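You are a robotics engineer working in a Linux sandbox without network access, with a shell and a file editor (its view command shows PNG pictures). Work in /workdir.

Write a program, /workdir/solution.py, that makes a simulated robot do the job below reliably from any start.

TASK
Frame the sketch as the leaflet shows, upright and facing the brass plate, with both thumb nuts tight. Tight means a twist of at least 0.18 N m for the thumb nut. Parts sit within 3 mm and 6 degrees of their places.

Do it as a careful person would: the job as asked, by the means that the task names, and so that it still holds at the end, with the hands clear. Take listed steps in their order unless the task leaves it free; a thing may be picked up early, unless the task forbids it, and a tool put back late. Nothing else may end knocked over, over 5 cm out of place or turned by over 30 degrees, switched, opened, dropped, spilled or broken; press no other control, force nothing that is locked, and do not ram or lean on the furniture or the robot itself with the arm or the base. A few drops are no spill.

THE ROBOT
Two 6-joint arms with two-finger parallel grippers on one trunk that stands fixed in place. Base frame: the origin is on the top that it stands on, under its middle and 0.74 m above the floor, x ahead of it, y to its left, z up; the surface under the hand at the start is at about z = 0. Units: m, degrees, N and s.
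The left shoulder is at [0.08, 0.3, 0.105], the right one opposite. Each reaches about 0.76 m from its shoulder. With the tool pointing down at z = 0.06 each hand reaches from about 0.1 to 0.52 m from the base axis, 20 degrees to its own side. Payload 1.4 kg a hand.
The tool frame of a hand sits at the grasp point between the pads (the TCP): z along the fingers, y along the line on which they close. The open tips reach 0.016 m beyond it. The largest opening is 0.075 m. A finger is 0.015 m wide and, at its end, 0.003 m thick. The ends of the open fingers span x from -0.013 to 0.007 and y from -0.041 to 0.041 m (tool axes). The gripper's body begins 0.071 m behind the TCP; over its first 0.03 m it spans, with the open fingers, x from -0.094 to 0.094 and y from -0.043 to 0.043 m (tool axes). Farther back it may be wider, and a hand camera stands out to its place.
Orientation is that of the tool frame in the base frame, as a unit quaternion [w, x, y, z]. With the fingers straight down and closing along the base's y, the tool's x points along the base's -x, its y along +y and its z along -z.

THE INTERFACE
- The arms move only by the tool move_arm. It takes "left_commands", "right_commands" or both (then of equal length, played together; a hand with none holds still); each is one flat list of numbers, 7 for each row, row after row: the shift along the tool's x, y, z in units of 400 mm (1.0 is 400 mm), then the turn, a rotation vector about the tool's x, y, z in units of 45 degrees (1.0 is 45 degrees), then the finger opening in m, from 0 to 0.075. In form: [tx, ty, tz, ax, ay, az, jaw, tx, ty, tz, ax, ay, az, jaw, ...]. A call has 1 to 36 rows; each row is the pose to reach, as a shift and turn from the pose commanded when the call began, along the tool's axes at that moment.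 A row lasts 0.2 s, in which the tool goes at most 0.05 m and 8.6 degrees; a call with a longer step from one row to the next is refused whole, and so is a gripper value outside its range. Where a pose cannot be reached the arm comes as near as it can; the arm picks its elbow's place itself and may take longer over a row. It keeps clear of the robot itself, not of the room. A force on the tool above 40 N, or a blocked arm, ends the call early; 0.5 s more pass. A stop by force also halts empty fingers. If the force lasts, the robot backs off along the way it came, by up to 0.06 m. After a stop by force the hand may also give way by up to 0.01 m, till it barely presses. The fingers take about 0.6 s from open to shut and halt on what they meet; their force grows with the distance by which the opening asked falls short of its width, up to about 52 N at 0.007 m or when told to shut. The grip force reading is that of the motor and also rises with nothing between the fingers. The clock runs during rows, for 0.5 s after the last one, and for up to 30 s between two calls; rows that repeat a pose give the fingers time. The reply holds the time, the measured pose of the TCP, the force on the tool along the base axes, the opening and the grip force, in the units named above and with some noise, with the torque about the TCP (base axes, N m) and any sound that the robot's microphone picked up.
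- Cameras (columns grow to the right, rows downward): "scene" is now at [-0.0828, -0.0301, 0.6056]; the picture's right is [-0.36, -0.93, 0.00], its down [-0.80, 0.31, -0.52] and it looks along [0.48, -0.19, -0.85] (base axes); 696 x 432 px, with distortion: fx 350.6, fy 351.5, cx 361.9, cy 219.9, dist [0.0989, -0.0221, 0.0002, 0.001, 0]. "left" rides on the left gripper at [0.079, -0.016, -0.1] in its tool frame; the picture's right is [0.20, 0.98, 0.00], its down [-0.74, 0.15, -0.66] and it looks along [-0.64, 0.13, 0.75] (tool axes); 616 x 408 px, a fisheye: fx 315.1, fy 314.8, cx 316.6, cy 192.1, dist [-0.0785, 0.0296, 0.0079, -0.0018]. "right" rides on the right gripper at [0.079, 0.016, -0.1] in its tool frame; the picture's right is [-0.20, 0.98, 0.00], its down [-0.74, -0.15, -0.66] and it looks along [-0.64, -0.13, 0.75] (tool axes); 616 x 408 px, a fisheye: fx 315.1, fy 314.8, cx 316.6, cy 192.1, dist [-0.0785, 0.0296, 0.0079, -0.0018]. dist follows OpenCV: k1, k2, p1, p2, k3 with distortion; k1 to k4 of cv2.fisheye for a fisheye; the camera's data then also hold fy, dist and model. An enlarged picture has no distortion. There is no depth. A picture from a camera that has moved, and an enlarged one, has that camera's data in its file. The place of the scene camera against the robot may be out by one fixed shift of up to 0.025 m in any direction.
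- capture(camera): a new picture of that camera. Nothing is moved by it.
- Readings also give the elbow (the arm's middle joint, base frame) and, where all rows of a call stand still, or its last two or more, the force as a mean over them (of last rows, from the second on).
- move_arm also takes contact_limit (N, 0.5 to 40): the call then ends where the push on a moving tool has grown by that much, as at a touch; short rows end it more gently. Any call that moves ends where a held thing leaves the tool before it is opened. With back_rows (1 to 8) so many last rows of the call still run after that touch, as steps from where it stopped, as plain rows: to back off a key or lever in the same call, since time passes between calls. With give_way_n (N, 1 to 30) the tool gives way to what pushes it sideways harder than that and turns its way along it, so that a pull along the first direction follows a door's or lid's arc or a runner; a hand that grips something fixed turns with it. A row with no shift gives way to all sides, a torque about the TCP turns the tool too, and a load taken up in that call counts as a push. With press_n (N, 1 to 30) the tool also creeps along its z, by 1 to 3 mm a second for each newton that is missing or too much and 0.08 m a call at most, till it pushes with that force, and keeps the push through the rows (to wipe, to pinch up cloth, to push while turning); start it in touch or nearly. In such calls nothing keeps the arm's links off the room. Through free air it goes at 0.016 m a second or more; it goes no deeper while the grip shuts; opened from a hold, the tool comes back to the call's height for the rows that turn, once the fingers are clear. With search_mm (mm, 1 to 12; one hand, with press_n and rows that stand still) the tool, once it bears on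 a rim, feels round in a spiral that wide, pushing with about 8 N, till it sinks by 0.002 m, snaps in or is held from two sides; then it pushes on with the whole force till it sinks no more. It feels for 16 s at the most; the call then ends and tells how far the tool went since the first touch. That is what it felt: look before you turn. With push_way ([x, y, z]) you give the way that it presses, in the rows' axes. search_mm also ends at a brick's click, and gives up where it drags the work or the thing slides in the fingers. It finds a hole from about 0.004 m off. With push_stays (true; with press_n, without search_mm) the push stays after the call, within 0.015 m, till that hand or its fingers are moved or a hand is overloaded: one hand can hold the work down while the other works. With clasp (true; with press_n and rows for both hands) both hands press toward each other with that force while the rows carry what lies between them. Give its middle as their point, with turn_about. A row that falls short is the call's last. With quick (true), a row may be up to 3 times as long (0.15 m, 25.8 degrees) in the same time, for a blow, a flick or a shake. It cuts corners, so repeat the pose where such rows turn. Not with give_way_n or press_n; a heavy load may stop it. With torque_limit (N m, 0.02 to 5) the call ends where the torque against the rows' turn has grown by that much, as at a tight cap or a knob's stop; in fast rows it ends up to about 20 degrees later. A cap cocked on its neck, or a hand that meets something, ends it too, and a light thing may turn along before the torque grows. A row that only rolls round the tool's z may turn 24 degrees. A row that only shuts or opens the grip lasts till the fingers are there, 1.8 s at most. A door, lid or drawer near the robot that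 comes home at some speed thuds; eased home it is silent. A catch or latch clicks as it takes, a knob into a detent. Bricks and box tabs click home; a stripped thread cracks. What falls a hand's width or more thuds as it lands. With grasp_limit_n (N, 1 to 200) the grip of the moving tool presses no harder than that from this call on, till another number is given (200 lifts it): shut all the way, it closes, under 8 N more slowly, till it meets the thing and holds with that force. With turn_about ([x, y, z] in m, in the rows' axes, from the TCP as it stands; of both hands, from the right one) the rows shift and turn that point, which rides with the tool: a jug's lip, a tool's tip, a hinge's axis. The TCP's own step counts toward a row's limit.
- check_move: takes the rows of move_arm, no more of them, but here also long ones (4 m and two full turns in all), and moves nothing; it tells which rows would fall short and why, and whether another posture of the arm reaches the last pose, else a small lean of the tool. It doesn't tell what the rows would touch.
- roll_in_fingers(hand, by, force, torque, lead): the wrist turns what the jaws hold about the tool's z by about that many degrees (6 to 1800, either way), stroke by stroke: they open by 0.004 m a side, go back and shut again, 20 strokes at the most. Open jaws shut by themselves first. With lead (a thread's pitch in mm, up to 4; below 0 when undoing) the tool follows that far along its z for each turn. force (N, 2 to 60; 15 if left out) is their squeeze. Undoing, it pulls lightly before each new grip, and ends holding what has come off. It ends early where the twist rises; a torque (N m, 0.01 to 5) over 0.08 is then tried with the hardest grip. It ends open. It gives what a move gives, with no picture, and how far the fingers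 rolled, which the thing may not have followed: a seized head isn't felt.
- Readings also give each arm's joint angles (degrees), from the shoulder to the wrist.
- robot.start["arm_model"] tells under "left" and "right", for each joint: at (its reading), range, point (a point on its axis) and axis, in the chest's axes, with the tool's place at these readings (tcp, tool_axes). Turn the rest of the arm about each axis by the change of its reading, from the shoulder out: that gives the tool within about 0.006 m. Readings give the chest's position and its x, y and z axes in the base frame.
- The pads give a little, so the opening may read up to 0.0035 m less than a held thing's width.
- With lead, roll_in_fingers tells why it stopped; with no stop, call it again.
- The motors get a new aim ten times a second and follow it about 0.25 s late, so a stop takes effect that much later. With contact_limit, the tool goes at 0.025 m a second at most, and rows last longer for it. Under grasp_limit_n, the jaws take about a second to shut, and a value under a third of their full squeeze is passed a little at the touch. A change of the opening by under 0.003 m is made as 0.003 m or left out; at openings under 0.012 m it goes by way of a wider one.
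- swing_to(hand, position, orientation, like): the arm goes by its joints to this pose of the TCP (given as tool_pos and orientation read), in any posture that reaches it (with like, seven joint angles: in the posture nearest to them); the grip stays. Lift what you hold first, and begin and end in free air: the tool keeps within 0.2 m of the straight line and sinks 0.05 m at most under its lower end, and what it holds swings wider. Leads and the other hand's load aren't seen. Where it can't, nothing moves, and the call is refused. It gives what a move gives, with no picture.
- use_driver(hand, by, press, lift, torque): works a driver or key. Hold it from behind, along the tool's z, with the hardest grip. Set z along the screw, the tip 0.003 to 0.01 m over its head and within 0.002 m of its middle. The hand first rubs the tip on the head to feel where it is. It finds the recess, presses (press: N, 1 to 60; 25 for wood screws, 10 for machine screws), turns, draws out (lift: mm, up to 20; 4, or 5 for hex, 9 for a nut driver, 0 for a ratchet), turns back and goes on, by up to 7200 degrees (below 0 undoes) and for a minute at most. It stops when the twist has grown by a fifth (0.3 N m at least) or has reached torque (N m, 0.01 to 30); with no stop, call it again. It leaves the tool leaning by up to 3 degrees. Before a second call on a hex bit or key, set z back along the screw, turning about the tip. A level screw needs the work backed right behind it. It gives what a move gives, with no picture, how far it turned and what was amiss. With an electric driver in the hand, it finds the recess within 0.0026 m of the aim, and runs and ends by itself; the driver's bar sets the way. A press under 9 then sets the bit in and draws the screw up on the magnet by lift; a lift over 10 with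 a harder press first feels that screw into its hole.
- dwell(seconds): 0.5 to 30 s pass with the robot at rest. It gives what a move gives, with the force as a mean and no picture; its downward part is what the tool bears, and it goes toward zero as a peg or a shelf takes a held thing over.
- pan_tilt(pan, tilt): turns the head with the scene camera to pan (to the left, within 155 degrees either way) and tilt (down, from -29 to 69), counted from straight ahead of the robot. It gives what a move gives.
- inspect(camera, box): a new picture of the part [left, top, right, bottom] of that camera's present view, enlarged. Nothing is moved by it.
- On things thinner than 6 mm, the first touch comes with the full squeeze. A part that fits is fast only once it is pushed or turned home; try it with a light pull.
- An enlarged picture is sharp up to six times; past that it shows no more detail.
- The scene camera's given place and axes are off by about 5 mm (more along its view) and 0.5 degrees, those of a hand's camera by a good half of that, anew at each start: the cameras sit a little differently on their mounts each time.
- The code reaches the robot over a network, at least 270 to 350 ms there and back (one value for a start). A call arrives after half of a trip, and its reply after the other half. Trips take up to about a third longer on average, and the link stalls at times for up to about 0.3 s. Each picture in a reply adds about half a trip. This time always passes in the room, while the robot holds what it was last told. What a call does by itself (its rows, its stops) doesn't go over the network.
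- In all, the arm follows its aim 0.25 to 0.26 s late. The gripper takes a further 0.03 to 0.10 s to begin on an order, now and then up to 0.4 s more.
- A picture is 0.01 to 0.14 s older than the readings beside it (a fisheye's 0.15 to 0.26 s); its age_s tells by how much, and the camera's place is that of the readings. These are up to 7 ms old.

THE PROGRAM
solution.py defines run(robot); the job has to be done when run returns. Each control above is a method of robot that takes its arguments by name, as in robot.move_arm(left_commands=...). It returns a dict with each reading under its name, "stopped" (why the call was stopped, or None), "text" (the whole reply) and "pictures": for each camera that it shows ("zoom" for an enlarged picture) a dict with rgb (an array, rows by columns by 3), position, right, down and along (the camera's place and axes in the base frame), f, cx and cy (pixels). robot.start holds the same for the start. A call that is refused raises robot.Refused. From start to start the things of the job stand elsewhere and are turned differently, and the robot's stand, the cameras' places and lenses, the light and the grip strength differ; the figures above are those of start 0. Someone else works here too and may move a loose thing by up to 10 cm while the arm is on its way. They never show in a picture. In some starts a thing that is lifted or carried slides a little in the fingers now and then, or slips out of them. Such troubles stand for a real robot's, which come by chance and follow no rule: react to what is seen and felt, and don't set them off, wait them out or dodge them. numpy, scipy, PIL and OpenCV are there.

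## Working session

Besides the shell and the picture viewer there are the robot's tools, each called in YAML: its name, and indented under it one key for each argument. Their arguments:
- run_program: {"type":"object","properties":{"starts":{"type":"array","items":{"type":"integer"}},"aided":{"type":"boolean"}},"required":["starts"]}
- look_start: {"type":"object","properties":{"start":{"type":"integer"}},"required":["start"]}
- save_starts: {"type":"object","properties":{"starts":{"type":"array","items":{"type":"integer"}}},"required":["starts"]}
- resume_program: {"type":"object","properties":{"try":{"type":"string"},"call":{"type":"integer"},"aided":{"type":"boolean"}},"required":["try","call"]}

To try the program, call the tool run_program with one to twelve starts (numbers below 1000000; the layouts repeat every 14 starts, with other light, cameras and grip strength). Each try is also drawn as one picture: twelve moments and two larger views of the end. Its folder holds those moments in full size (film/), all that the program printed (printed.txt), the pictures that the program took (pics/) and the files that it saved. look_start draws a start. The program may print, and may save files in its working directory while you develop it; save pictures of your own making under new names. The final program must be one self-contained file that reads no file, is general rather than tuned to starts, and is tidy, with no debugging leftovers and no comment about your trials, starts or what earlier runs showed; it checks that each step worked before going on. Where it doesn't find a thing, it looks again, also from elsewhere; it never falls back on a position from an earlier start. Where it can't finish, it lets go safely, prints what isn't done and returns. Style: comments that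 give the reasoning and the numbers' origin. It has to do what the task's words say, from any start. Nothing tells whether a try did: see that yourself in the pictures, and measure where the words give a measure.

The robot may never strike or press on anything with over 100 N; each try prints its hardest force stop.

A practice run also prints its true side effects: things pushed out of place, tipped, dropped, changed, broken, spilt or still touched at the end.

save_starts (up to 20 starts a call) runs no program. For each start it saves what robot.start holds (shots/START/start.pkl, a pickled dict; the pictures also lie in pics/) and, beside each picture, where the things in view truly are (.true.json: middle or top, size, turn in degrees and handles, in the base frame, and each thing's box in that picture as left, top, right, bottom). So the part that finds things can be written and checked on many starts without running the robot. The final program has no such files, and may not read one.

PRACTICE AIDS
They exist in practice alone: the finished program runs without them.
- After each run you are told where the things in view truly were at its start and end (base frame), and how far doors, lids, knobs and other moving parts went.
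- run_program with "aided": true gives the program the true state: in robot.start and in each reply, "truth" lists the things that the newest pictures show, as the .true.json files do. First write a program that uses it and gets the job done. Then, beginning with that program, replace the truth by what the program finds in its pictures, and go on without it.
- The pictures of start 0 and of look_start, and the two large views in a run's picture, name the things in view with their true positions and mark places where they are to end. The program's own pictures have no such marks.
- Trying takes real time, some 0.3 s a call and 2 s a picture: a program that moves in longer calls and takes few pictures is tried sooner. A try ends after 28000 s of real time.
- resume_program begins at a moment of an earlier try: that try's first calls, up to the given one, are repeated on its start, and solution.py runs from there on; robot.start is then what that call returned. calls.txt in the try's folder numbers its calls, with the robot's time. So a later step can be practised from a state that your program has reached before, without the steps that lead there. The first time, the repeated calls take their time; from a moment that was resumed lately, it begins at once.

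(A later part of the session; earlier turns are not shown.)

```bash
cd /workdir; cat src/70_plans.py
```

```text
# ---------------------------------------------------------------- where the arm can go

def on_the_table(points):
    """The part of the top on which things may be put down."""
    return (points[..., 0] > 0.0) & (points[..., 1] > -0.56)


class Room:
    """What the arm has to keep clear of. places maps parts to their poses, real or imagined.
    The robot itself keeps the hand off its foot, mostly by less than the usual berth."""

    def __init__(self, scene, places, berth=0.02):
        self.scene, self.arm, self.places, self.berth, self.foot = scene, scene.arm, places, berth, scene.arm.foot
        self.boxes = [(inv(M), (lo + hi) / 2, (hi - lo) / 2) for part, M in places.items() for lo, hi in part.shape.hull]
        idle = np.c_[scene.idle_arm.balls(scene.idle_arm.q, OPEN)]
        self.balls = np.vstack([idle[idle[:, 3] > 12 * MM] + (0, 0, 0, 10 * MM), POLE])

    @classmethod
    def now(cls, scene, without=(), berth=0.02):
        return cls(scene, {part: part.pose for part in scene.parts() if part not in (scene.arm.load, *without)}, berth)

    def changed(self, places, without=()):
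        return Room(self.scene, {part: M for part, M in {**self.places, **places}.items() if part not in without}, self.berth)

    def gaps(self, centres, radii):
        """The distance from each ball to the nearest thing, the table aside."""
        x, y, z = np.moveaxis(centres, -1, 0)
        # The leaflet leans back just beyond the farthest part; other work lies to the left of the parts.
        far, left = self.scene.bounds
        gap = np.minimum(np.maximum(far + 0.35 * z - x, z - 0.28), np.maximum(left - y, z - 0.11))
        off = centres - self.foot * (1, 1, 0)
        column, plate = np.maximum(norm(off[..., :2]) - 0.058, z - 0.16), norm(np.maximum(abs(off) - (0.046, 0.11, 0.016), 0))
        gap = np.minimum(gap, np.minimum(column, plate) - self.berth)
        flat = centres.reshape(-1, 3)
        gap = np.minimum(gap.ravel(), (cdist(flat, self.balls[:, :3]) - self.balls[:, 3]).min(1))
        low = flat[:, 2] < 0.25
        flat, nearest = flat[low], gap[low]
        for M, middle, half in self.boxes:
            nearest = np.minimum(nearest, norm(np.maximum(abs(apply(M, flat) - middle) - half, 0)))
        gap[low] = nearest
        return gap.reshape(x.shape) - radii

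    def clearance(self, q, width, load=None, held=None, table=0.0):
        """The least gap at each posture. held is the load's pose in the tool; table is added to gaps above it."""
        frames, (centres, radii) = self.arm.tool.frames(q), self.arm.balls(q, width)
        centres, radii = centres[..., :-5, :], radii[:-5]   # the last five make up the shoulder
        if load is not None:
            skin = apply(frames[..., 6, :, :] @ held, load.shape.skin)
            centres, radii = np.concatenate([skin, centres], -2), np.r_[np.full(skin.shape[-2], 1 * MM), radii]
        # All but the last twelve, which make up the limbs, may meet the upper arm.
        off = apply(inv(frames[..., 1, :, :]), centres[..., :-12, :])
        off[..., 2] -= np.clip(off[..., 2], 0, 0.264)
        own = (norm(off) - 0.045 - radii[:-12]).min(-1)
        return np.minimum(np.minimum(self.gaps(centres, radii), centres[..., 2] - radii + table).min(-1), own)

    def route(self, start, goal, width, load=None, held=None):
        """Joint angles to stop at on a clear way to the goal, or None. A heavy load stays low and level."""
        rng, heavy = np.random.default_rng(0), load is not None and load.mass > 0.2
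        ends = self.clearance(np.array([start, goal]), width, load, held)

        def via(fraction, wildness):
            q = start + fraction * (goal - start)
            change = rng.normal(size=6) * wildness * np.array([25, 20, 20, 0, 0 if heavy else 15, 40]) * DEG
            change[1:3] -= rng.uniform(0, 1, 2) ** (1 + 2 * heavy) * np.array([30, 12]) * DEG
            change[3] = -change[1] - change[2]
            return np.clip(q + change, Q_LOW + 3 * DEG, Q_HIGH - 3 * DEG)

        def cost(way):
            stops = np.array([start, *way])
            height = forward(self.arm.hand, stops)[:, 2, 3].max()
            return norm(np.diff(stops, axis=0) * (1, 1.5, 1.5, 0.5, 0.5, 0.4)).sum() + 25 * heavy * height

        def clear(way, margin):
            stops = [start, *way]
            path = np.vstack([np.linspace(a, b, int(abs(b - a).max() / (2.5 * DEG)) + 2) for a, b in zip(stops, way)])
            run = np.r_[0, np.cumsum(norm(np.diff(forward(self.arm.hand, path)[:, :3, 3], axis=0)))]
            # Near its ends the way may be as tight as they are.
            need = np.minimum(margin, np.minimum(ends[0] + 0.2 * run, ends[1] + 0.2 * (run[-1] - run)) - 2 * MM)
            return all((self.clearance(path[part], width, load, held) > need[part]).all()
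                       for part in (slice(2, None, 5), slice(None)))

        if clear([goal], 0.02):
            return [goal]
        for margin, wildness in ((0.02, 0.25), (0.02, 1.0), (0.012, 0.6)):
            ways = [[via(rng.uniform(), wildness), goal] for _ in range(60)]
            ways += [[via(rng.uniform(-0.1, 0.3), wildness / 2), via(rng.uniform(0.7, 1.1), wildness / 2), goal]
                     for _ in range(140)]
            for way in sorted(ways, key=cost):
                if clear(way, margin):
                    return way
        return None


# ---------------------------------------------------------------- grips

class Grip:
    """The tool's pose on a part. With turn 0 the fingers close along the part's y and lean toward its +x."""

    def __init__(self, x, z, turn, lean, width, cost, back=0):
        self.pose = shift(x * MM, 0, z * MM) @ spin(2, turn * DEG) @ spin(1, -lean * DEG) @ DOWN @ shift(z=-back * MM)
        self.width, self.cost = width * MM, cost
        self.opening = max(width + 20, 32) * MM   # on the way to the part


# The wrist can't point the fingers straight down above about 0.18 m, so tall lifts need a leaning grip.
SIDE_GRIPS = [Grip(0, 82, turn, lean, 24 if turn % 180 else 36, abs(abs(lean) - 28) / 20 + 0.3 * (turn % 180 > 0) + back / 8, back)
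              for turn in (0, 90, 180, 270) for lean in range(-56, 64, 7) for back in (0, 8)]
# Straight across its middle, a lying side can be taken anywhere, but not stood up.
SIDE_GRIPS += [Grip(0, 51, turn, lean, 24 if turn % 180 else 36, 12, back=8) for turn in (0, 90, 180, 270) for lean in (-90, 90)]
# On low parts the fingertips, 16 mm beyond the TCP, stay 3 mm above the table.
RAIL_GRIPS = [Grip(x, 3 + 16 * np.cos(lean * DEG) + 6 * abs(np.sin(lean * DEG)), turn, lean, 36, abs(lean - 10) / 20 + abs(x) / 25)
              for turn in (0, 180) for x in (-40, -20, 0, 20, 40) for lean in range(-20, 41, 10)]
# Leaning by 15 degrees puts the wrist right above the nut, so that the arm hardly moves while it turns it.
NUT_GRIPS = [Grip(0, 3 + 16 * np.cos(lean * DEG) + 6 * abs(np.sin(lean * DEG)), 0, lean, 26, abs(lean - 15) / 6)
             for lean in (15, 25, 0, -15, -30, -45)]
# The base is too wide for the jaws. Pinched along its length, a rod bears its weight without swinging.
BASE_GRIPS = [Grip(x, 100, turn, lean, 6, abs(lean) / 10)
              for x in (-79, 79) for turn in (90, 270) for lean in (-15, 0, 15, 30)]


def sheet_grips(*heights):
    """Sheets are taken near the top edge, so that the fingers needn't go far in between them."""
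    return [Grip(-way * x, z, 90 - way * 90, lean, 2.9, abs(lean - 28) / 15 + x / 40 + (96 - z) / 14)
            for z in heights for way in (1, -1) for x in (0, 20, 40) for lean in range(14, 57, 7)]


def grip_costs(room, part, poses, rise, roughly=False):
    """For each of the part's poses and each grip, how awkward it is to hold it there and rise above;
    infinite if it can't be done. Roughly, only the arm's reach counts."""
    grips = part.grips
    hands = np.asarray(poses)[..., None, :, :] @ np.array([grip.pose for grip in grips])
    q = room.arm.tool.readings_for(np.stack([hands, shift(z=rise) @ hands]))
    spare = range_left(q).min(0) / DEG
    # A wrist turned far sideways nears its singular posture.
    costs = np.where(spare > 2.5, np.maximum(9 - spare, 0) / 2 + abs(q[..., 4]).max(0) ** 2, np.inf)
    fine = np.isfinite(costs)
    if fine.any() and not roughly:
        openings = np.broadcast_to([grip.opening for grip in grips], fine.shape)[fine]
        gap = room.changed({}, without=[part]).clearance(q[:, fine], openings, table=6 * MM).min(0) / MM
        costs[fine] += np.where(gap > 4, np.maximum(12 - gap, 0) / 3, np.inf)
    return costs + [grip.cost / 2 for grip in grips]


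def pick_costs(room, part, poses, roughly=False):
    """Likewise for taking it up: one row for each of its twins."""
    return grip_costs(room, part, np.asarray(poses)[..., None, :, :] @ np.array(part.shape.twins), part.lift, roughly)


@dataclass
class Carry:
    cost: float
    twin: np.ndarray   # which of the part's look-alike poses the grip refers to
    grip: Grip
    goal: np.ndarray


def best_carry(part, picks, places, goals):
    """Joins pick_costs with the grip_costs at the goals."""
    costs = picks[:, None] + places
    twin, goal, grip = np.unravel_index(costs.argmin(), costs.shape)
    return Carry(costs.min(), part.shape.twins[twin], part.grips[grip], goals[goal])


def free_spots(room, part, rest):
    """Poses on the table with room about them, and how much each is to be avoided."""
    radius, azimuth, yaw = np.mgrid[0.2:0.42:0.035, -80:90:8, 0:360 / part.shape.turn_symmetry:30].reshape(3, -1)
    spots = spin(2, azimuth * DEG) @ shift(1) @ spin(2, yaw * DEG)
    spots[:, :2, 3] = spots[:, :2, 3] * radius[:, None] + room.foot[:2]
    skin = apply(rest, part.shape.skin)
    outline = apply(spots, skin[skin[:, 2] < 2 * MM]) + 0.01 * EZ
    gap = room.changed({}, without=[part]).gaps(outline, 0).min(1)
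    fine = (gap > 0.025) & on_the_table(outline).all(1)
    spots, costs = spots[fine] @ rest, (np.maximum(0.07 - gap, 0) * 40 + abs(radius - 0.29) * 8)[fine]
    costs += 3 * norm(spots[:, :2, 3] - part.pose[:2, 3])
    return spots[np.argsort(costs)[:360]], np.sort(costs)[:360]


def plan_stopover(room, part, picks, places=None, later=None):
    """A carry to a spot on the table from which the goal is in easy reach, or else to any good spot.
    places are the grip_costs at the goal; later is the other arm's room, if that is to take the part from there."""
    def total(spots, roughly):
        there = grip_costs(room, part, spots, part.lift, roughly)
        again = pick_costs(later or room, part, spots, roughly or later is not None).min(-2)
        onward = again.min(-1) if places is None else np.minimum((again + places.min(0)).min(-1), again.min(-1) + 20)
        return (picks.min(0) + there).min(-1) + np.minimum(onward, 30), there

    # A side that lies is stood up if that can be done.
    for rest in [np.eye(4)] + [part.rest(part.pose)] * int(abs(part.pose[2, 2]) < 0.3):
        spots, costs = free_spots(room, part, rest)
        for batch in np.array_split(np.argsort(costs + total(spots, True)[0]), len(spots) // 12 + 1)[:8]:
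            totals, there = total(spots[batch], False)
            if np.isfinite(totals).any():
                best = (totals + costs[batch]).argmin()
                carry = best_carry(part, picks, there[best, None], spots[batch[best], None])
                carry.cost = totals[best] + costs[batch[best]]
                return carry
    return None


# ---------------------------------------------------------------- where to build the frame
# The parts' seats in the base's axes, and from how far above they are lowered.

SIDE_SEATS = {end: shift(end * (ROD_X - HOLE_X), 0, POCKET_FLOOR) @ spin(2, (1 - end) * np.pi / 2) for end in (1, -1)}
SHEET_SEATS = [shift(0, groove * GROOVE_PITCH, BASE_TOP) for groove in (1, 0, -1)]
RAIL_SEAT = shift(z=SIDE_TOP)
NUT_SEATS = {end: shift(end * ROD_X, 0, SIDE_TOP + 14 * MM) for end in (1, -1)}
SIDE_RISE, SHEET_RISE, RAIL_RISE, NUT_RISE = (ROD_TOP - POCKET_FLOOR + 5 * MM, SIDE_TOP - BASE_TOP + 14 * MM,
                                              ROD_TOP - SIDE_TOP + 5 * MM, ROD_TOP - SIDE_TOP - 9 * MM)


TURNS = spin(2, np.arange(0, 360, 15) * DEG)


def building_costs(scene, room, sites, roughly):
    """How awkward all steps would be with the base at these sites (at one site, unless roughly)."""
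    costs = 0
    for end, seat in SIDE_SEATS.items():
        costs += grip_costs(room, scene.sides[0], sites @ seat, SIDE_RISE, roughly).min(-1)
    if not roughly:
        room = room.changed({side: sites @ seat for side, seat in zip(scene.sides, SIDE_SEATS.values())})
    for sheet, seat in zip(scene.sheets, SHEET_SEATS):
        costs += (pick_costs(room, sheet, sheet.stance, roughly).min(0) + grip_costs(room, sheet, sites @ seat, SHEET_RISE, roughly)).min(-1)
        room = room.changed({}, without=[sheet])
    costs += grip_costs(room, scene.rail, sites @ RAIL_SEAT, RAIL_RISE, roughly).min(-1)
    for seat in NUT_SEATS.values():
        costs += grip_costs(room, scene.nuts[0], (sites @ seat)[..., None, :, :] @ TURNS[::2], NUT_RISE, roughly).min((-1, -2))
        # The fingers need a good part of a turn for each stroke.
        reach = range_left(room.arm.tool.readings_for((sites @ shift(z=6 * MM) @ seat)[..., None, :, :] @ TURNS @ NUT_GRIPS[0].pose))
        costs += 24 / np.maximum((reach > 2 * DEG).sum(-1) - 1, 0.1)
    # The head's camera sees the frame best to the left of the arm.
    azimuth = heading(sites[..., :2, 3] - room.foot[:2]) / DEG
    return costs + np.maximum(40 - azimuth, 0) / 6


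def in_the_way(room, sites, margin=0.025):
    """For each part, at which sites it would be too near the base."""
    near = {}
    for part, M in room.places.items():
        skin = apply(inv(sites) @ M, part.shape.skin[::3])
        near[part] = norm(np.maximum(abs(skin[..., :2]) - (0.105, 0.04), 0)).min(-1) < margin
    return near


def plan_site(scene):
    """The site for the base, and the parts that have to make way for it."""
    base, room = scene.base, Room.now(scene, without=[scene.base])
    radius, azimuth, turn = np.mgrid[0.23:0.36:0.015, -60:85:6, 120:241:12].reshape(3, -1)
    sites = spin(2, azimuth * DEG) @ shift(1) @ spin(2, turn * DEG)
    sites[:, :2, 3] = sites[:, :2, 3] * radius[:, None] + room.foot[:2]
    outline = apply(sites, base.shape.skin[base.shape.skin[:, 2] == 0]) + 0.01 * EZ
    fixed = Room(scene, {scene.rack: scene.rack.pose})
    sites = sites[(fixed.gaps(outline, 0).min(1) > 0.022) & on_the_table(outline).all(1)]
    sites = np.concatenate([base.pose[None], sites])
    movable = [scene.rail, *scene.sides, *scene.nuts]
    blocked = np.array([in_the_way(room, sites)[part] for part in movable]).T
    blocked[0] = False
    effort = 3 * blocked.sum(1) + 5 * norm(sites[:, :2, 3] - base.pose[:2, 3]) + 2 * (np.arange(len(sites)) > 0)
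    # Only sites near the least effort can win, which saves working out the others.
    picks = pick_costs(room, base, base.pose)[0]
    effort += np.minimum((picks + grip_costs(room, base, sites, base.lift, True)).min(-1), 6) * (np.arange(len(sites)) > 0)
    rough = np.full(len(sites), np.inf)
    for batch in np.array_split(np.argsort(effort), len(sites) // 100 + 1):
        if effort[batch[0]] + 4 < rough.min():
            rough[batch] = effort[batch] + building_costs(scene, room, sites[batch], True)
    best, now = (np.inf, None, []), {part: min(pick_costs(Room.now(scene), part, part.pose).min(), 12) for part in movable}
    for i in np.argsort(rough)[:60]:
        if rough[i] < best[0]:
            moved = list(itertools.compress(movable, blocked[i]))
            there = room.changed({base: sites[i]}, without=moved)
            cost = effort[i] + building_costs(scene, there, sites[i], False)
            for part in movable if cost < best[0] else ():
                cost += now[part] if part in moved else min(pick_costs(there, part, part.pose).min(), 12)
            if cost < best[0]:
                log("site", round(rough[i], 1), round(cost, 1), round(effort[i], 1), fmt(sites[i]), len(moved))
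                best = (cost, sites[i], moved)
    return best[1:]
```

```bash
cd /workdir; cat src/80_handling.py
```

```text
# ---------------------------------------------------------------- finding and handling the parts

class Unfinished(Exception):
    """The job can't go on."""


HOVER = 4 * MM   # the rocking stays within this


class Handler(Scene):
    # The hand's camera looks straight down from 0.37 m, with the hand well above everything.
    LOOKOUT = np.array([0, -20, 100, 86, -20, 100]) * DEG
    TURNS = np.array([-90, -55, -20, 15, 50])

    def go(self, goal):
        """To these readings by a clear way."""
        arm = self.arm
        held = arm.load and arm.load.seen_from(arm.tool)
        way = Room.now(self, berth=0).route(arm.q, goal, arm.jaw if arm.load is None else arm.width, arm.load, held)
        if way is None:
            raise Trouble("no clear way for the arm")
        arm.glide(*way, pace=1.0 if arm.load is None else 0.7)

    def survey(self, turns):
        """Looks the table over with both cameras and finds the parts that aren't known."""
        arm, pictures = self.arm, []
        arm.jaw = 4 * MM   # shut fingers hide the least
        for turn in sorted(turns, reverse=bool(arm.q[0] > 0)):
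            goal = self.LOOKOUT + turn * DEG * np.eye(6)[0]
            if pictures:
                arm.glide(goal)
            else:
                self.go(goal)
            if turn in (min(turns), max(turns)):
                pictures.append(self.overview(self.head))
                self.find([self.base, self.rail], pictures, [self.head], 1)
            pictures.append(self.overview(arm.camera))
        # Each part that is found takes its colour out of the search for the others.
        self.find(self.loose, pictures, [self.head], 1)
        self.find(self.loose, pictures, [self.head, arm.camera], 4)

    def set_bounds(self):
        corners = np.vstack([part.corners() for part in self.parts()])
        self.bounds = np.array([corners[:, 0].max() + 0.015, max(0.13, corners[:, 1].max() + 0.06)])

    def take_stock(self):
        """Someone may have moved a thing. Whatever isn't in its place is searched for."""
        for part in self.loose:
            if part.parent is self.table:
                whole = len(Match.all_in_view(part.shape, part.seen_from(self.head)))
                if len(self.in_view(self.head, part)) > 0.4 * whole and not self.still_there(self.head, part):
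                    part.parent = None
        if self.base.found + self.rack.found == 1:
            self.find([self.base, self.rack], [self.overview(self.head)], [self.head], 2)
        for turns in (self.TURNS, self.TURNS + 17):
            if self.arm.load is None and not all(part.found for part in self.loose):
                self.survey(turns)

    def still_there(self, camera, part):
        """Looks for the part where it was, and then a little wider."""
        for wider in (False, True):
            if wider and part.parent is self.table:
                part.slide(5, 5)
            if self.look(camera, part) is not False:
                return True
        return False

    def find(self, parts, pictures, cameras, tries):
        for part in parts:
            for _, spot, rests in [] if part.found else self.candidates(part, pictures)[:tries]:
                if any((camera is self.head or self.view_from_above(part, spot @ rests[0]))
                       and self.confirm(part, spot, rests, camera) for camera in cameras):
                    if part is self.rack:
                        self.find_sheets()
                    break

    def find_sheets(self):
        """The rack's front is the long side toward the robot."""
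        rack = self.rack
        if rack.found and rack.pose[:2, 1] @ rack.pose[:2, 3] < 0:
            rack.hand_to(self.table, twin=spin(2, np.pi))
        for sheet in self.sheets:
            if sheet.parent in (None, rack):
                self.expect_in_rack(sheet)

    def slot_of(self, sheet):
        """The sketch has the back slot and the pane the front one."""
        return shift(0, (1 - self.sheets.index(sheet)) * SLOT_PITCH, SLOT_FLOOR)

    def expect_in_rack(self, sheet):
        sheet.put(self.rack, self.slot_of(sheet) @ spin(0, -3 * DEG), spread((1, 0.7, 0.2), (2.5, 0.1, 0.4)))

    def view_from_above(self, part, M):
        """Brings the hand's camera to where it sees a part at the pose M."""
        arm = self.arm
        middle = apply(M, part.shape.middle)
        # What lies ahead of the fingers, or to a side of that, is in the clear part of the picture.
        turn, lean, sway = np.mgrid[0:360:15, -45:31:15, -40:41:20].reshape(3, -1) * DEG
        aimed = pose(p=middle) @ spin(2, turn) @ spin(1, lean) @ spin(0, sway) @ DOWN
        offsets = np.array(list(itertools.product([0], (0, -0.07, 0.07), (-0.09, -0.115, -0.14, -0.165, -0.2))))
        views = np.concatenate([aimed @ shift(*offset) for offset in offsets])
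        q, eyes = arm.tool.readings_for(views), (views @ arm.camera.local)[:, :3, 3]
        costs = abs(norm((eyes - middle)[:, :2]) - 0.11) * 20 + norm(q - arm.q) / 3 + np.repeat(abs(offsets[:, 1]), len(aimed)) * 10
        high = views[:, 2, 3] > 0.135   # above a side that hasn't been found yet
        room = Room.now(self, berth=0.005).changed({part: M})
        for i in sorted(np.nonzero(high & (range_left(q) > 3 * DEG))[0], key=costs.__getitem__):
            blocked = any(behind_boxes(apply(inv(N), [middle]), apply(inv(N), eyes[i]), other.shape.hull)[0]
                          for other, N in room.places.items() if other is not part)
            limbs = np.c_[arm.balls(q[i], arm.jaw)][-8:]
            if not blocked and not behind_balls(middle[None], eyes[i], limbs)[0] and room.clearance(q[i], arm.jaw) > 0.025:
                self.go(q[i])
                return True
        return False

    # -- taking and moving

    def tool_for(self, M):
        """The tool's pose that gives the held part the pose M."""
        return M @ self.arm.tool.seen_from(self.arm.load)

    def readings_for(self, M):
        q = self.arm.tool.readings_for(M)
        if range_left(q) < -1 * DEG:
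            raise Trouble("a pose is out of reach")
        return np.clip(q, Q_LOW, Q_HIGH)

    def make_sure(self, part, camera=None):
        if not self.still_there(camera or self.arm.camera, part):
            (self.rack if part.parent is self.rack else part).parent = None
            raise Trouble(f"the {part.name} isn't where it was")

    def take(self, part, carry, opening=None):
        """Grips the part and lifts it."""
        arm, tool, grip = self.arm, self.arm.tool, carry.grip
        part.hand_to(part.parent, carry.twin)
        arm.jaw = opening or grip.opening

        def above():
            return shift(z=part.lift) @ pose((part.stance @ grip.pose)[:3, :3], (part.pose @ grip.pose)[:3, 3])

        self.go(self.readings_for(above()))
        self.make_sure(part)
        if abs((inv(above()) @ tool.pose)[1, 3]) > 3 * MM:
            arm.straight(above())
        arm.straight(part.stance @ grip.pose)
        log("down", fmt(inv(part.stance @ grip.pose) @ tool.pose))
        self.make_sure(part)
        if norm((inv(part.stance @ grip.pose) @ tool.pose)[:3, 3]) > 8 * MM:
            raise Trouble(f"the fingers didn't get down to the {part.name}")
        part.hand_to(tool, part.rock)
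        arm.set_jaw(0)
        log("width", arm.width, arm.reply["right_grasp_force"])
        if not -4.5 * MM < arm.width - grip.width < 3 * MM or arm.width < 1 * MM:
            raise Trouble(f"the fingers missed the {part.name}")
        arm.load, self.grip = part, grip
        self.squeeze(part, grip)
        arm.straight(shift(z=part.lift) @ tool.pose)
        self.check_hold()

    def squeeze(self, part, grip):
        """The pads centre the part and turn it flat against them."""
        slopes = (adjoint(inv(grip.pose)) / spread(0.3, 0.5)[:, None])[[1, 3, 5]]
        part.loosen(spread(2, 2.5))
        self.belief.update(part, self.arm.tool, lambda M: (slopes @ unstep(grip.pose @ M), slopes))

    def check_hold(self, *others):
        """Measures anew how the part lies in the fingers, since it may slide along the pads at any time."""
        arm, part = self.arm, self.arm.load
        for slide in (1, 3, 7):
            part.loosen(spread((2.5 * slide, 0.1, 2.5 * slide), (0.15, 1.5 * slide, 0.15)), arm.tool.seen_from(part))
            if part is self.base:   # its rod may roll between the pads
                part.loosen(spread(0, (0, 0, 3 * slide)), shift(*self.grip.pose[:3, 3]))
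            if self.look(arm.camera, part, *others) is not False:
                return
        raise Trouble(f"the {part.name} isn't in the fingers as it was")

    def watch(self, *targets):
        """Measures the held part and what it is to go into, from the hand and from the head."""
        self.check_hold(*targets)
        self.look(self.head, self.arm.load, *targets)

    def aim(self, part_pose, point, tolerance, *targets):
        """Holds the part so that a dip takes it through the pose part_pose(), with its point within the tolerance."""
        arm, part = self.arm, self.arm.load

        def goal():
            q = self.readings_for(self.tool_for(part_pose()))
            q[1] += HOVER / arm.point_slopes(apply(part_pose(), point))[2, 1]
            return q, arm.tool.frames(q)[6] @ part.seen_from(arm.tool)

        def miss():
            return apply(inv(goal()[1]) @ part.pose, point) - point

        def aimed(slack):
            turn = unstep(inv(goal()[1]) @ part.pose)[3:]
            return (abs(miss()) < slack * np.array(tolerance)).all(), (abs(turn) < slack * np.array([0.6, 0.8, 0.3]) * DEG).all()

        for _ in range(5):
            for _ in range(4):
                if aimed(1)[1]:
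                    # The wrist is left as it is, and the big joints alone bring the point to its place.
                    change = np.linalg.solve(arm.point_slopes(apply(part.pose, point))[:, :3], -part.pose[:3, :3] @ miss())
                    arm.settle(arm.q + np.r_[change, 0, 0, 0], joints=3)
                else:
                    arm.settle(goal()[0])
                log("  settled", miss() / MM, fmt(inv(goal()[1]) @ part.pose), arm.trim / DEG)
                if all(aimed(1)):
                    break
            self.watch(*targets)
            log("  watched", miss() / MM, fmt(inv(goal()[1]) @ part.pose), np.sqrt(np.diag(part.doubt(targets[0]))) / spread(1, 1))
            if all(aimed(1.4)):
                return

    def let_go(self, parent, width=None):
        """Opens the fingers and draws them straight up."""
        arm, part = self.arm, self.arm.load
        part.hand_to(parent)
        arm.load = None
        arm.set_jaw(width or self.grip.opening)
        arm.rise(part.lift)

    def set_down(self, goal):
        """Puts the held part on the table."""
        arm, part = self.arm, self.arm.load
        self.go(self.readings_for(self.tool_for(shift(z=part.lift) @ goal)))
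        self.check_hold()
        arm.straight(self.tool_for(shift(z=-2 * MM) @ goal), mm_a_row=4)
        log("on spot", fmt(inv(goal) @ part.pose))
        self.let_go(self.table)
        spot = on_table(*apply(part.pose, part.shape.middle)[:2], heading((part.pose @ inv(goal))[:3, 0]))
        part.put(self.table, spot @ part.rest(goal))
        part.slide(2, 2)
        self.make_sure(part)

    def picks(self, part, without=()):
        """The pick_costs for a part where it is. Near its foot, the robot is asked whether it would go there."""
        costs, roomy = (pick_costs(Room.now(self, without, berth), part, part.stance) for berth in (-0.004, 0.035))
        inward = (self.arm.foot - part.pose[:3, 3]) * (1, 1, 0)
        stance = shift(*inward / norm(inward) * 3 * MM) @ part.stance   # with some room for errors
        doubtful = sorted(zip(*np.nonzero(np.isfinite(costs) & ~np.isfinite(roomy))), key=costs.__getitem__)
        for n, (twin, grip) in enumerate(doubtful):
            hand = stance @ part.shape.twins[twin] @ part.grips[grip].pose
            fine = n < 80 and self.arm.would_reach([shift(z=part.lift) @ hand, hand], part.grips[grip].opening)
            costs[twin, grip] += 1 if fine else np.inf
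        log("asked", part.name, len(doubtful), sum(np.isfinite(costs[i]) for i in doubtful), costs.min())
        # After a setback, chance helps to choose another way.
        return costs + np.random.default_rng(self.setbacks).uniform(0, self.setbacks, costs.shape)

    def move(self, part, carry):
        self.take(part, carry)
        self.set_down(carry.goal)

    def put_aside(self, part, keep_free=()):
        """keep_free are pairs of a part and a pose which has to stay free for it."""
        carry = plan_stopover(Room.now(self).changed(dict(keep_free)), part, self.picks(part))
        if carry is None:
            raise Trouble(f"the {part.name} can't be put aside")
        self.move(part, carry)

    def put_back(self):
        """Frees the hand, on the nearest spot that suits its grip."""
        part, room = self.arm.load, Room.now(self)
        for rest in itertools.chain(*part.shape.rests):
            spots, costs = free_spots(room, part, rest)
            q = self.arm.tool.readings_for(self.tool_for(np.array([spots, shift(z=part.lift) @ spots])))
            for i in [i for i in np.nonzero(range_left(q).min(0) > 2 * DEG)[0] if norm(q[1, i] - self.arm.q) < 2.5][:40]:
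                if room.clearance(q[:, i], self.grip.opening, table=6 * MM).min() > 5 * MM:
                    return self.set_down(spots[i])
        raise Trouble(f"there is no place for the {part.name}")

    def make_reachable(self, part):
        """Clears away the neighbour that is in the hand's way, or has the left arm bring the part nearer."""
        others = [other for other in (self.rail, *self.sides, *self.nuts) if other.parent is self.table and other is not part]
        for other in sorted(others, key=lambda other: norm(other.pose[:3, 3] - part.pose[:3, 3]))[:2]:
            if self.picks(part, without=[other]).min() < self.picks(part).min() and np.isfinite(self.picks(other).min()):
                return self.put_aside(other, [(Part(Belief(), "", other.shape), other.pose)])
        if part in self.sheets:
            raise Trouble(f"the {part.name} is out of reach")
        self.go(self.LOOKOUT - 55 * DEG * np.eye(6)[0])
        later = Room.now(self)
        self.change_arms()
        self.go(self.LOOKOUT - 30 * DEG * np.eye(6)[0])
        self.look(self.arm.camera, part)
        carry = plan_stopover(Room.now(self), part, self.picks(part), later=later)
        if carry is None:
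            raise Trouble(f"the {part.name} is out of reach")
        self.move(part, carry)
        self.change_arms()

    def change_arms(self):
        if self.arm.hand == "left":
            self.go(self.LOOKOUT + 30 * DEG * np.eye(6)[0])
        self.arm, self.idle_arm = self.idle_arm, self.arm

    def fetch(self, part, goals, rise):
        """Takes the part so that it can be lowered onto one of the goals, which is returned.
        Where no grip suits both places, it is put down on the way and taken anew."""
        for _ in range(4):
            room = Room.now(self)
            # The fingers are meant to come near the sheets that are in the frame.
            framed = [sheet for sheet in self.sheets if sheet.parent is self.base]
            picks, places = self.picks(part), grip_costs(room.changed({}, framed), part, goals, rise)
            carry = best_carry(part, picks, places, goals)
            stopover = plan_stopover(room, part, picks, places) if carry.cost > 5 and part not in self.sheets else None
            log("plan", carry.cost, fmt(carry.grip.pose), stopover and (stopover.cost, fmt(stopover.grip.pose), fmt(stopover.goal)))
            if np.isfinite(carry.cost) and (stopover is None or carry.cost < stopover.cost + 2):
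                self.take(part, carry)
                return carry.goal
            if not np.isfinite(places).any():
                break
            if stopover is None:
                self.make_reachable(part)
            else:
                self.move(part, stopover)
        raise Trouble(f"the {part.name} can't be taken so that it fits")
```

```bash
cd /workdir; cat src/90_job.py
```

```text
# ---------------------------------------------------------------- the leaflet's steps

LEAD = 1 * MM
TIGHT = 0.27   # N m as read; a fifth of that is the wrist's own friction, which leaves well over the 0.18 asked for


class Framer(Handler):
    def lower(self, seat, height, **options):
        self.arm.straight(self.tool_for(self.base.pose @ shift(z=height) @ seat), **options)
        log("lowered to", height / MM, fmt(inv(shift(z=height) @ seat) @ self.arm.load.seen_from(self.base)))

    def bring(self, part, seats, rise):
        """Takes the part to above one of the seats, and returns which."""
        arm, goals = self.arm, self.base.pose @ np.array(seats)
        if arm.load is part:
            best = range_left(arm.tool.readings_for(self.tool_for(shift(z=rise) @ goals))).argmax()
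        else:
            best = norm((goals - self.fetch(part, goals, rise)).reshape(-1, 16)).argmin()
        self.target = seats[best]
        self.go(self.readings_for(self.tool_for(shift(z=rise + 8 * MM) @ goals[best])))
        return seats[best]

    def enter(self, level, feet, tolerance, depth, *targets, tilt=0.0):
        """Gets the held part's feet, its holes or corners, onto the rods or into the grooves.
        level() is its pose as they just arrive there. Tilted, it enters with one foot after the other."""
        arm, part = self.arm, self.arm.load
        feet = np.array(sorted(feet, key=lambda foot: norm(apply(level(), foot) - arm.foot)))
        # Its first foot keeps 0.7 mm inward, which leaves the second one room when the tilt is gone.
        way = np.sign(feet[0, 0]) * (tilt > 0)
        tilted = pose(p=feet[0] - way * 0.7 * MM * EX) @ spin(1, way * tilt) @ pose(p=-feet[0])

        def offsets():
            return apply(inv(level()) @ part.pose, feet) - feet

        def touching(foot):
            row = np.r_[EZ, np.cross(foot, EZ)][None] / (0.5 * MM)
            rim = inv(level()) @ self.base.pose
            return lambda M: (apply(rim @ M, [foot])[:, 2] / (0.5 * MM), row)

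        self.make_sure(self.base, self.head)
        self.watch(*targets)
        for aside in np.array([(0, 0, 0), (0, 0, 0), EY, -EY, EX, -EX]) * tolerance * 2 * MM:
            self.aim(lambda: level() @ shift(*aside) @ tilted, feet[0], np.array(tolerance) * MM, *targets)
            log("before", offsets().ravel() / MM)
            arm.dip(apply(part.pose, feet), offsets()[:, 2] + depth)
            log("dipped", offsets().ravel() / MM, fmt(inv(level()) @ part.pose))
            self.watch(*targets)
            log("  seen", offsets().ravel() / MM, fmt(inv(level()) @ part.pose))
            if (offsets()[:, 2] < -depth / 2).all() and (norm(offsets()[:, :2]) < 3 * MM).all():
                return
            # A foot that rests on the rim tells its height, and so its distance from the head's camera.
            heights = abs(offsets()[:, 2])
            if heights.min() < depth / 2:
                arm.tool.unsettle()
                self.belief.update(part, self.base, touching(feet[heights.argmin()]))
                log("  touch", offsets().ravel() / MM)
            arm.straight(self.tool_for(shift(z=HOVER + 2 * MM) @ level() @ tilted))
        raise Trouble(f"the {part.name} doesn't go in")

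    def over_rods(self, seat):
        return lambda: self.base.pose @ shift(z=ROD_TOP - seat[2, 3]) @ seat

    def over_grooves(self, seat):
        """The sides have some play, so a sheet goes by their grooves rather than by the base."""
        def level():
            ends = [apply(side.seen_from(self.base), (-5 * MM, seat[1, 3] * side.local[0, 0], 102 * MM)) for side in self.sides]
            left, right = sorted(ends, key=lambda end: end[0])
            return self.base.pose @ shift(*(left + right)[:2] / 2, SIDE_TOP) @ spin(2, heading(right - left))
        return level

    def sits(self, part, seat):
        """Looks with both cameras whether the part is in its seat."""
        part.put(self.base, seat, spread((0.7, 0.7, 1.5), (0.4, 0.4, 1.5)))
        seen = [self.look(camera, part, self.base) for camera in (self.arm.camera, self.head)]
        log("seated", seen, fmt(inv(seat) @ part.seen_from(self.base)))
        off = unstep(inv(seat) @ part.seen_from(self.base))
        off[2] = max(off[2], 0)   # it can't be too deep
        return True in seen and (abs(off) < spread(2.5, 4)).all()

    def press_home(self, seat):
        """Lowers the held part until it rests. It may catch on a rim, and then gets another try."""
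        part = self.arm.load
        for _ in range(4):
            self.lower(seat, -2 * MM, mm_a_row=3)
            self.watch(self.base)
            log("pressed", fmt(inv(seat) @ part.seen_from(self.base)))
            if (inv(seat) @ part.seen_from(self.base))[2, 3] < 2.2 * MM:
                return
            self.lower(seat, 9 * MM)
        raise Trouble(f"the {part.name} doesn't go home")

    def leave(self, seat, width=None):
        """Lets the held part go. If it doesn't sit then, it is taken out again."""
        part = self.arm.load
        left_at = part.seen_from(self.base)
        self.let_go(self.base, width)
        if self.sits(part, seat) or self.view_from_above(part, self.base.pose @ seat) and self.sits(part, seat):
            return
        part.put(self.base, left_at, spread(3, 4))
        self.take(part, Carry(0, np.eye(4), self.grip, seat), width)
        raise Trouble(f"the {part.name} didn't sit right")

    def next_of(self, parts):
        """The easiest to take of those that aren't in the frame."""
        left = [part for part in parts if part.found and part.parent is not self.base]
        if not left or not self.base.found:
            raise Trouble(f"the {(self.base if left else parts[0]).name} isn't to be seen")
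        return min(left, key=lambda part: self.picks(part).min())

    def place_base(self):
        """Puts the base where the arm reaches every seat well, which it seldom does where the base is found."""
        base = self.next_of([self.base])
        site, blockers = plan_site(self)
        if site is None:
            raise Trouble("there is no good place to build the frame")
        for part in blockers:
            self.put_aside(part, [(Part(Belief(), "", base.shape), site)])
        if not np.allclose(site, base.pose, atol=2 * MM):
            self.set_down(self.fetch(base, [site], base.lift))

    def fit_side(self, end):
        seat = self.bring(self.next_of(self.sides), [SIDE_SEATS[end]], SIDE_RISE)
        self.enter(self.over_rods(seat), [HOLE_X * EX], (0.8, 0.8, 2), 8 * MM, self.base)
        for height in (0.07, 0.015):
            self.lower(seat, height)
            self.check_hold()
        self.press_home(seat)
        self.leave(seat)

    def fit_sheet(self, sheet, seat):
        self.bring(self.next_of([sheet]), [seat], SHEET_RISE)
        self.enter(self.over_grooves(seat), np.outer((-70 * MM, 70 * MM), EX), (0.8, 0.4, 2), 9 * MM,
                   *self.sides, self.base, tilt=3.5 * DEG)
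        self.lower(seat, 0.06)
        self.check_hold()
        # Only the fingers' thin ends fit between two sheets, and there is no room to open them far.
        self.lower(seat, 5 * MM)
        self.leave(seat, 7 * MM)

    def fit_rail(self):
        seat = self.bring(self.next_of([self.rail]), [RAIL_SEAT @ twin for twin in self.rail.shape.twins], RAIL_RISE)
        self.enter(self.over_rods(seat), np.outer((-ROD_X, ROD_X), EX), (0.8, 0.7, 2), 8 * MM,
                   self.base, *self.sides, tilt=2 * DEG)
        self.press_home(seat)
        self.leave(seat)

    def start_nut(self, end):
        """The nut slides 9 mm down the rod before its thread takes."""
        nut = self.next_of(self.nuts)
        seat = self.bring(nut, [NUT_SEATS[end] @ twin for twin in nut.shape.twins], NUT_RISE)
        self.enter(self.over_rods(seat), [np.zeros(3)], (0.6, 0.6, 2), 9 * MM, self.base, self.rail)
        self.let_go(self.base)
        nut.put(self.base, shift(z=6 * MM) @ NUT_SEATS[end], spread((0.4, 0.4, 1.5), (0.5, 0.5, 0)))
        self.make_sure(nut)
        log("nut on", fmt(nut.seen_from(self.base)))

    def tighten_nut(self, end):
        """Turns the nut stroke by stroke about its rod, and feels for the twist."""
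        arm, base, seat = self.arm, self.base, NUT_SEATS[end]
        nut = next(nut for nut in self.nuts if nut.parent is base and nut.local[0, 3] * end > 0)

        def gap():
            return nut.seen_from(base)[2, 3] - seat[2, 3]

        def hands(angles, above=0.0):
            return base.pose @ shift(z=gap() + above) @ seat @ spin(2, angles) @ NUT_GRIPS[0].pose

        def turn(start, stop, above=0.0, **options):
            angles = np.linspace(start, stop, int(abs(stop - start) / (7 * DEG)) + 2)[1:]
            arm.follow(np.clip(arm.tool.readings_for(hands(angles, above)), Q_LOW, Q_HIGH), **options)

        # The longest stroke within the joints' range, clockwise from above.
        angles = heading((base.pose @ seat)[:3, 3] - arm.foot) - heading(base.pose[:3, 0]) + np.arange(85, -86, -5) * DEG
        q = arm.tool.readings_for(hands(angles))
        fine = (range_left(q) > 2 * DEG) & (Room.now(self, without=[nut, self.rail]).changed({}, [base]).clearance(q, 0.038) > 4 * MM)
        stroke = max((list(run) for ok, run in itertools.groupby(range(len(q)), fine.__getitem__) if ok), key=len, default=[])
        if len(stroke) < 8:
            raise Trouble("there is no room to turn the thumb nut")
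        first, last = angles[stroke[0]], angles[stroke[-1]]
        log("stroke", (first - last) / DEG)

        arm.jaw = 0.038
        self.go(self.readings_for(hands((first + last) / 2, 0.025)))
        self.make_sure(nut)
        arm.straight(hands((first + last) / 2))
        angle, twists = (first + last) / 2, [0.0]
        for _ in range(int(10 * 2 * np.pi / (first - last))):   # six turns bring it down
            turn(angle, first)
            base.slide(0.3, 0.2)
            nut.loosen(spread((0, 0, 0.3), 0))
            seen = self.look(arm.camera, nut, self.rail)
            log("nut", seen, fmt(nut.seen_from(base)))
            arm.set_jaw(0)
            if abs(arm.width - 0.0245) > 3 * MM:
                raise Trouble("the fingers missed the thumb nut")
            angle = first
            while angle > last + 1 * DEG and sum(twists[-2:]) < 2 * TIGHT:
                # Once it bears on the rail the twist grows by 0.01 N m a degree, so the rest goes in short steps.
                goal = max(last, angle - 10 * DEG) if twists[-1] > 0.1 else last
                try:
                    turn(angle, goal, -1 * MM, **({} if twists[-1] > 0.1 else {"torque_limit": 0.2}))
                    twists.append(arm.reply["right_torque"][2])
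                except Stopped:
                    twists.append(0.15)
                    goal = angle + wrap(heading((inv(base.pose) @ arm.tool.pose @ inv(NUT_GRIPS[0].pose))[:3, 0]) - angle + np.pi / 2) - np.pi / 2
                log("  turned", round((first - goal) / DEG), twists[-1], arm.width)
                angle = goal
            nut.local = shift(z=-LEAD * (first - angle) / (2 * np.pi)) @ nut.local
            arm.set_jaw(0.038)
            if sum(twists[-2:]) >= 2 * TIGHT:
                break
        else:
            raise Trouble("the thumb nut doesn't get tight")
        arm.rise(0.03)
        arm.settle(arm.wanted)
        base.slide(1.5, 1.5)
        self.make_sure(base, self.head)
        if not self.sits(nut, seat):
            raise Unfinished("a thumb nut is tight before it is down")

    # -- setbacks

    def back_off(self):
        """Lifts the hand clear. True if a part that has slipped out of it has dropped into its seat."""
        arm, part, seat = self.arm, self.arm.load, self.target
        if part is not None and arm.width > 1 * MM:
            frame = self.base.corners() if self.base.found and part is not self.base else part.corners() + 1
            height = ROD_TOP + 0.012 if cdist(part.corners()[:, :2], frame[:, :2]).min() < 0.08 else part.lift
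            arm.rise(max(height - part.corners()[:, 2].min(), 1 * MM))
            return False
        above_seat = part is not None and seat is not None and norm((inv(seat) @ part.seen_from(self.base))[:2, 3]) < 0.01
        arm.load = None
        arm.set_jaw(max(arm.jaw, arm.width + 5 * MM))
        arm.rise(0.06)
        if above_seat and self.sits(part, shift(z=6 * MM * (part in self.nuts)) @ seat):
            return True
        for other in self.loose + self.sheets:
            if other is part or other.parent is arm.tool:
                other.parent = None
        self.find_sheets()
        return False

    def free_hand(self, sheets_too):
        part = self.arm.load
        if part is not None and (sheets_too or part not in self.sheets):
            self.take_stock()
            self.check_hold()
            self.return_sheet() if part in self.sheets else self.put_back()
        if self.arm.hand == "left":
            self.change_arms()

    def return_sheet(self):
        sheet = self.arm.load
        slot = self.slot_of(sheet) @ spin(0, 2 * DEG)
        self.go(self.readings_for(self.tool_for(self.rack.pose @ shift(z=0.03) @ slot)))
        self.enter(lambda: self.rack.pose @ shift(z=19 * MM) @ slot, np.outer((-70 * MM, 70 * MM), EX), (0.8, 0.4, 2),
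                   12 * MM, self.rack, tilt=2 * DEG)
        self.let_go(self.rack)
        self.expect_in_rack(sheet)

    def attempt(self, step, *arguments):
        for self.setbacks in range(8):
            try:
                if self.setbacks and self.back_off():
                    return
                self.target = None
                self.free_hand(sheets_too=self.setbacks == 3)
                self.take_stock()
                return step(*arguments)
            except Trouble as trouble:
                print(f"{trouble}; trying again")
                log("TROUBLE", trouble)
        raise Unfinished("too many setbacks")

    def withdraw(self):
        """Ends with empty hands, well above everything."""
        for self.setbacks in range(3):
            try:
                if self.arm.load is not None or self.setbacks:
                    self.back_off()
                self.free_hand(sheets_too=True)
                return self.go(self.LOOKOUT)
            except Trouble as trouble:
                print(trouble)

    def look_round(self):
        self.overview(self.head)
        self.arm.glide(self.arm.q - np.array([0, 30, 0, 0, 0, 0]) * DEG)
        self.take_stock()
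        self.set_bounds()

    def steps(self):
        """In the leaflet's order. The base's end -1 is the far one, which is easier done first."""
        return [("base", self.place_base), ("first side", self.fit_side, -1), ("second side", self.fit_side, 1),
                *[(sheet.name, self.fit_sheet, sheet, seat) for sheet, seat in zip(self.sheets, SHEET_SEATS)],
                ("top rail", self.fit_rail),
                ("first thumb nut", self.start_nut, -1), ("tightening it", self.tighten_nut, -1),
                ("second thumb nut", self.start_nut, 1), ("tightening it", self.tighten_nut, 1)]
```

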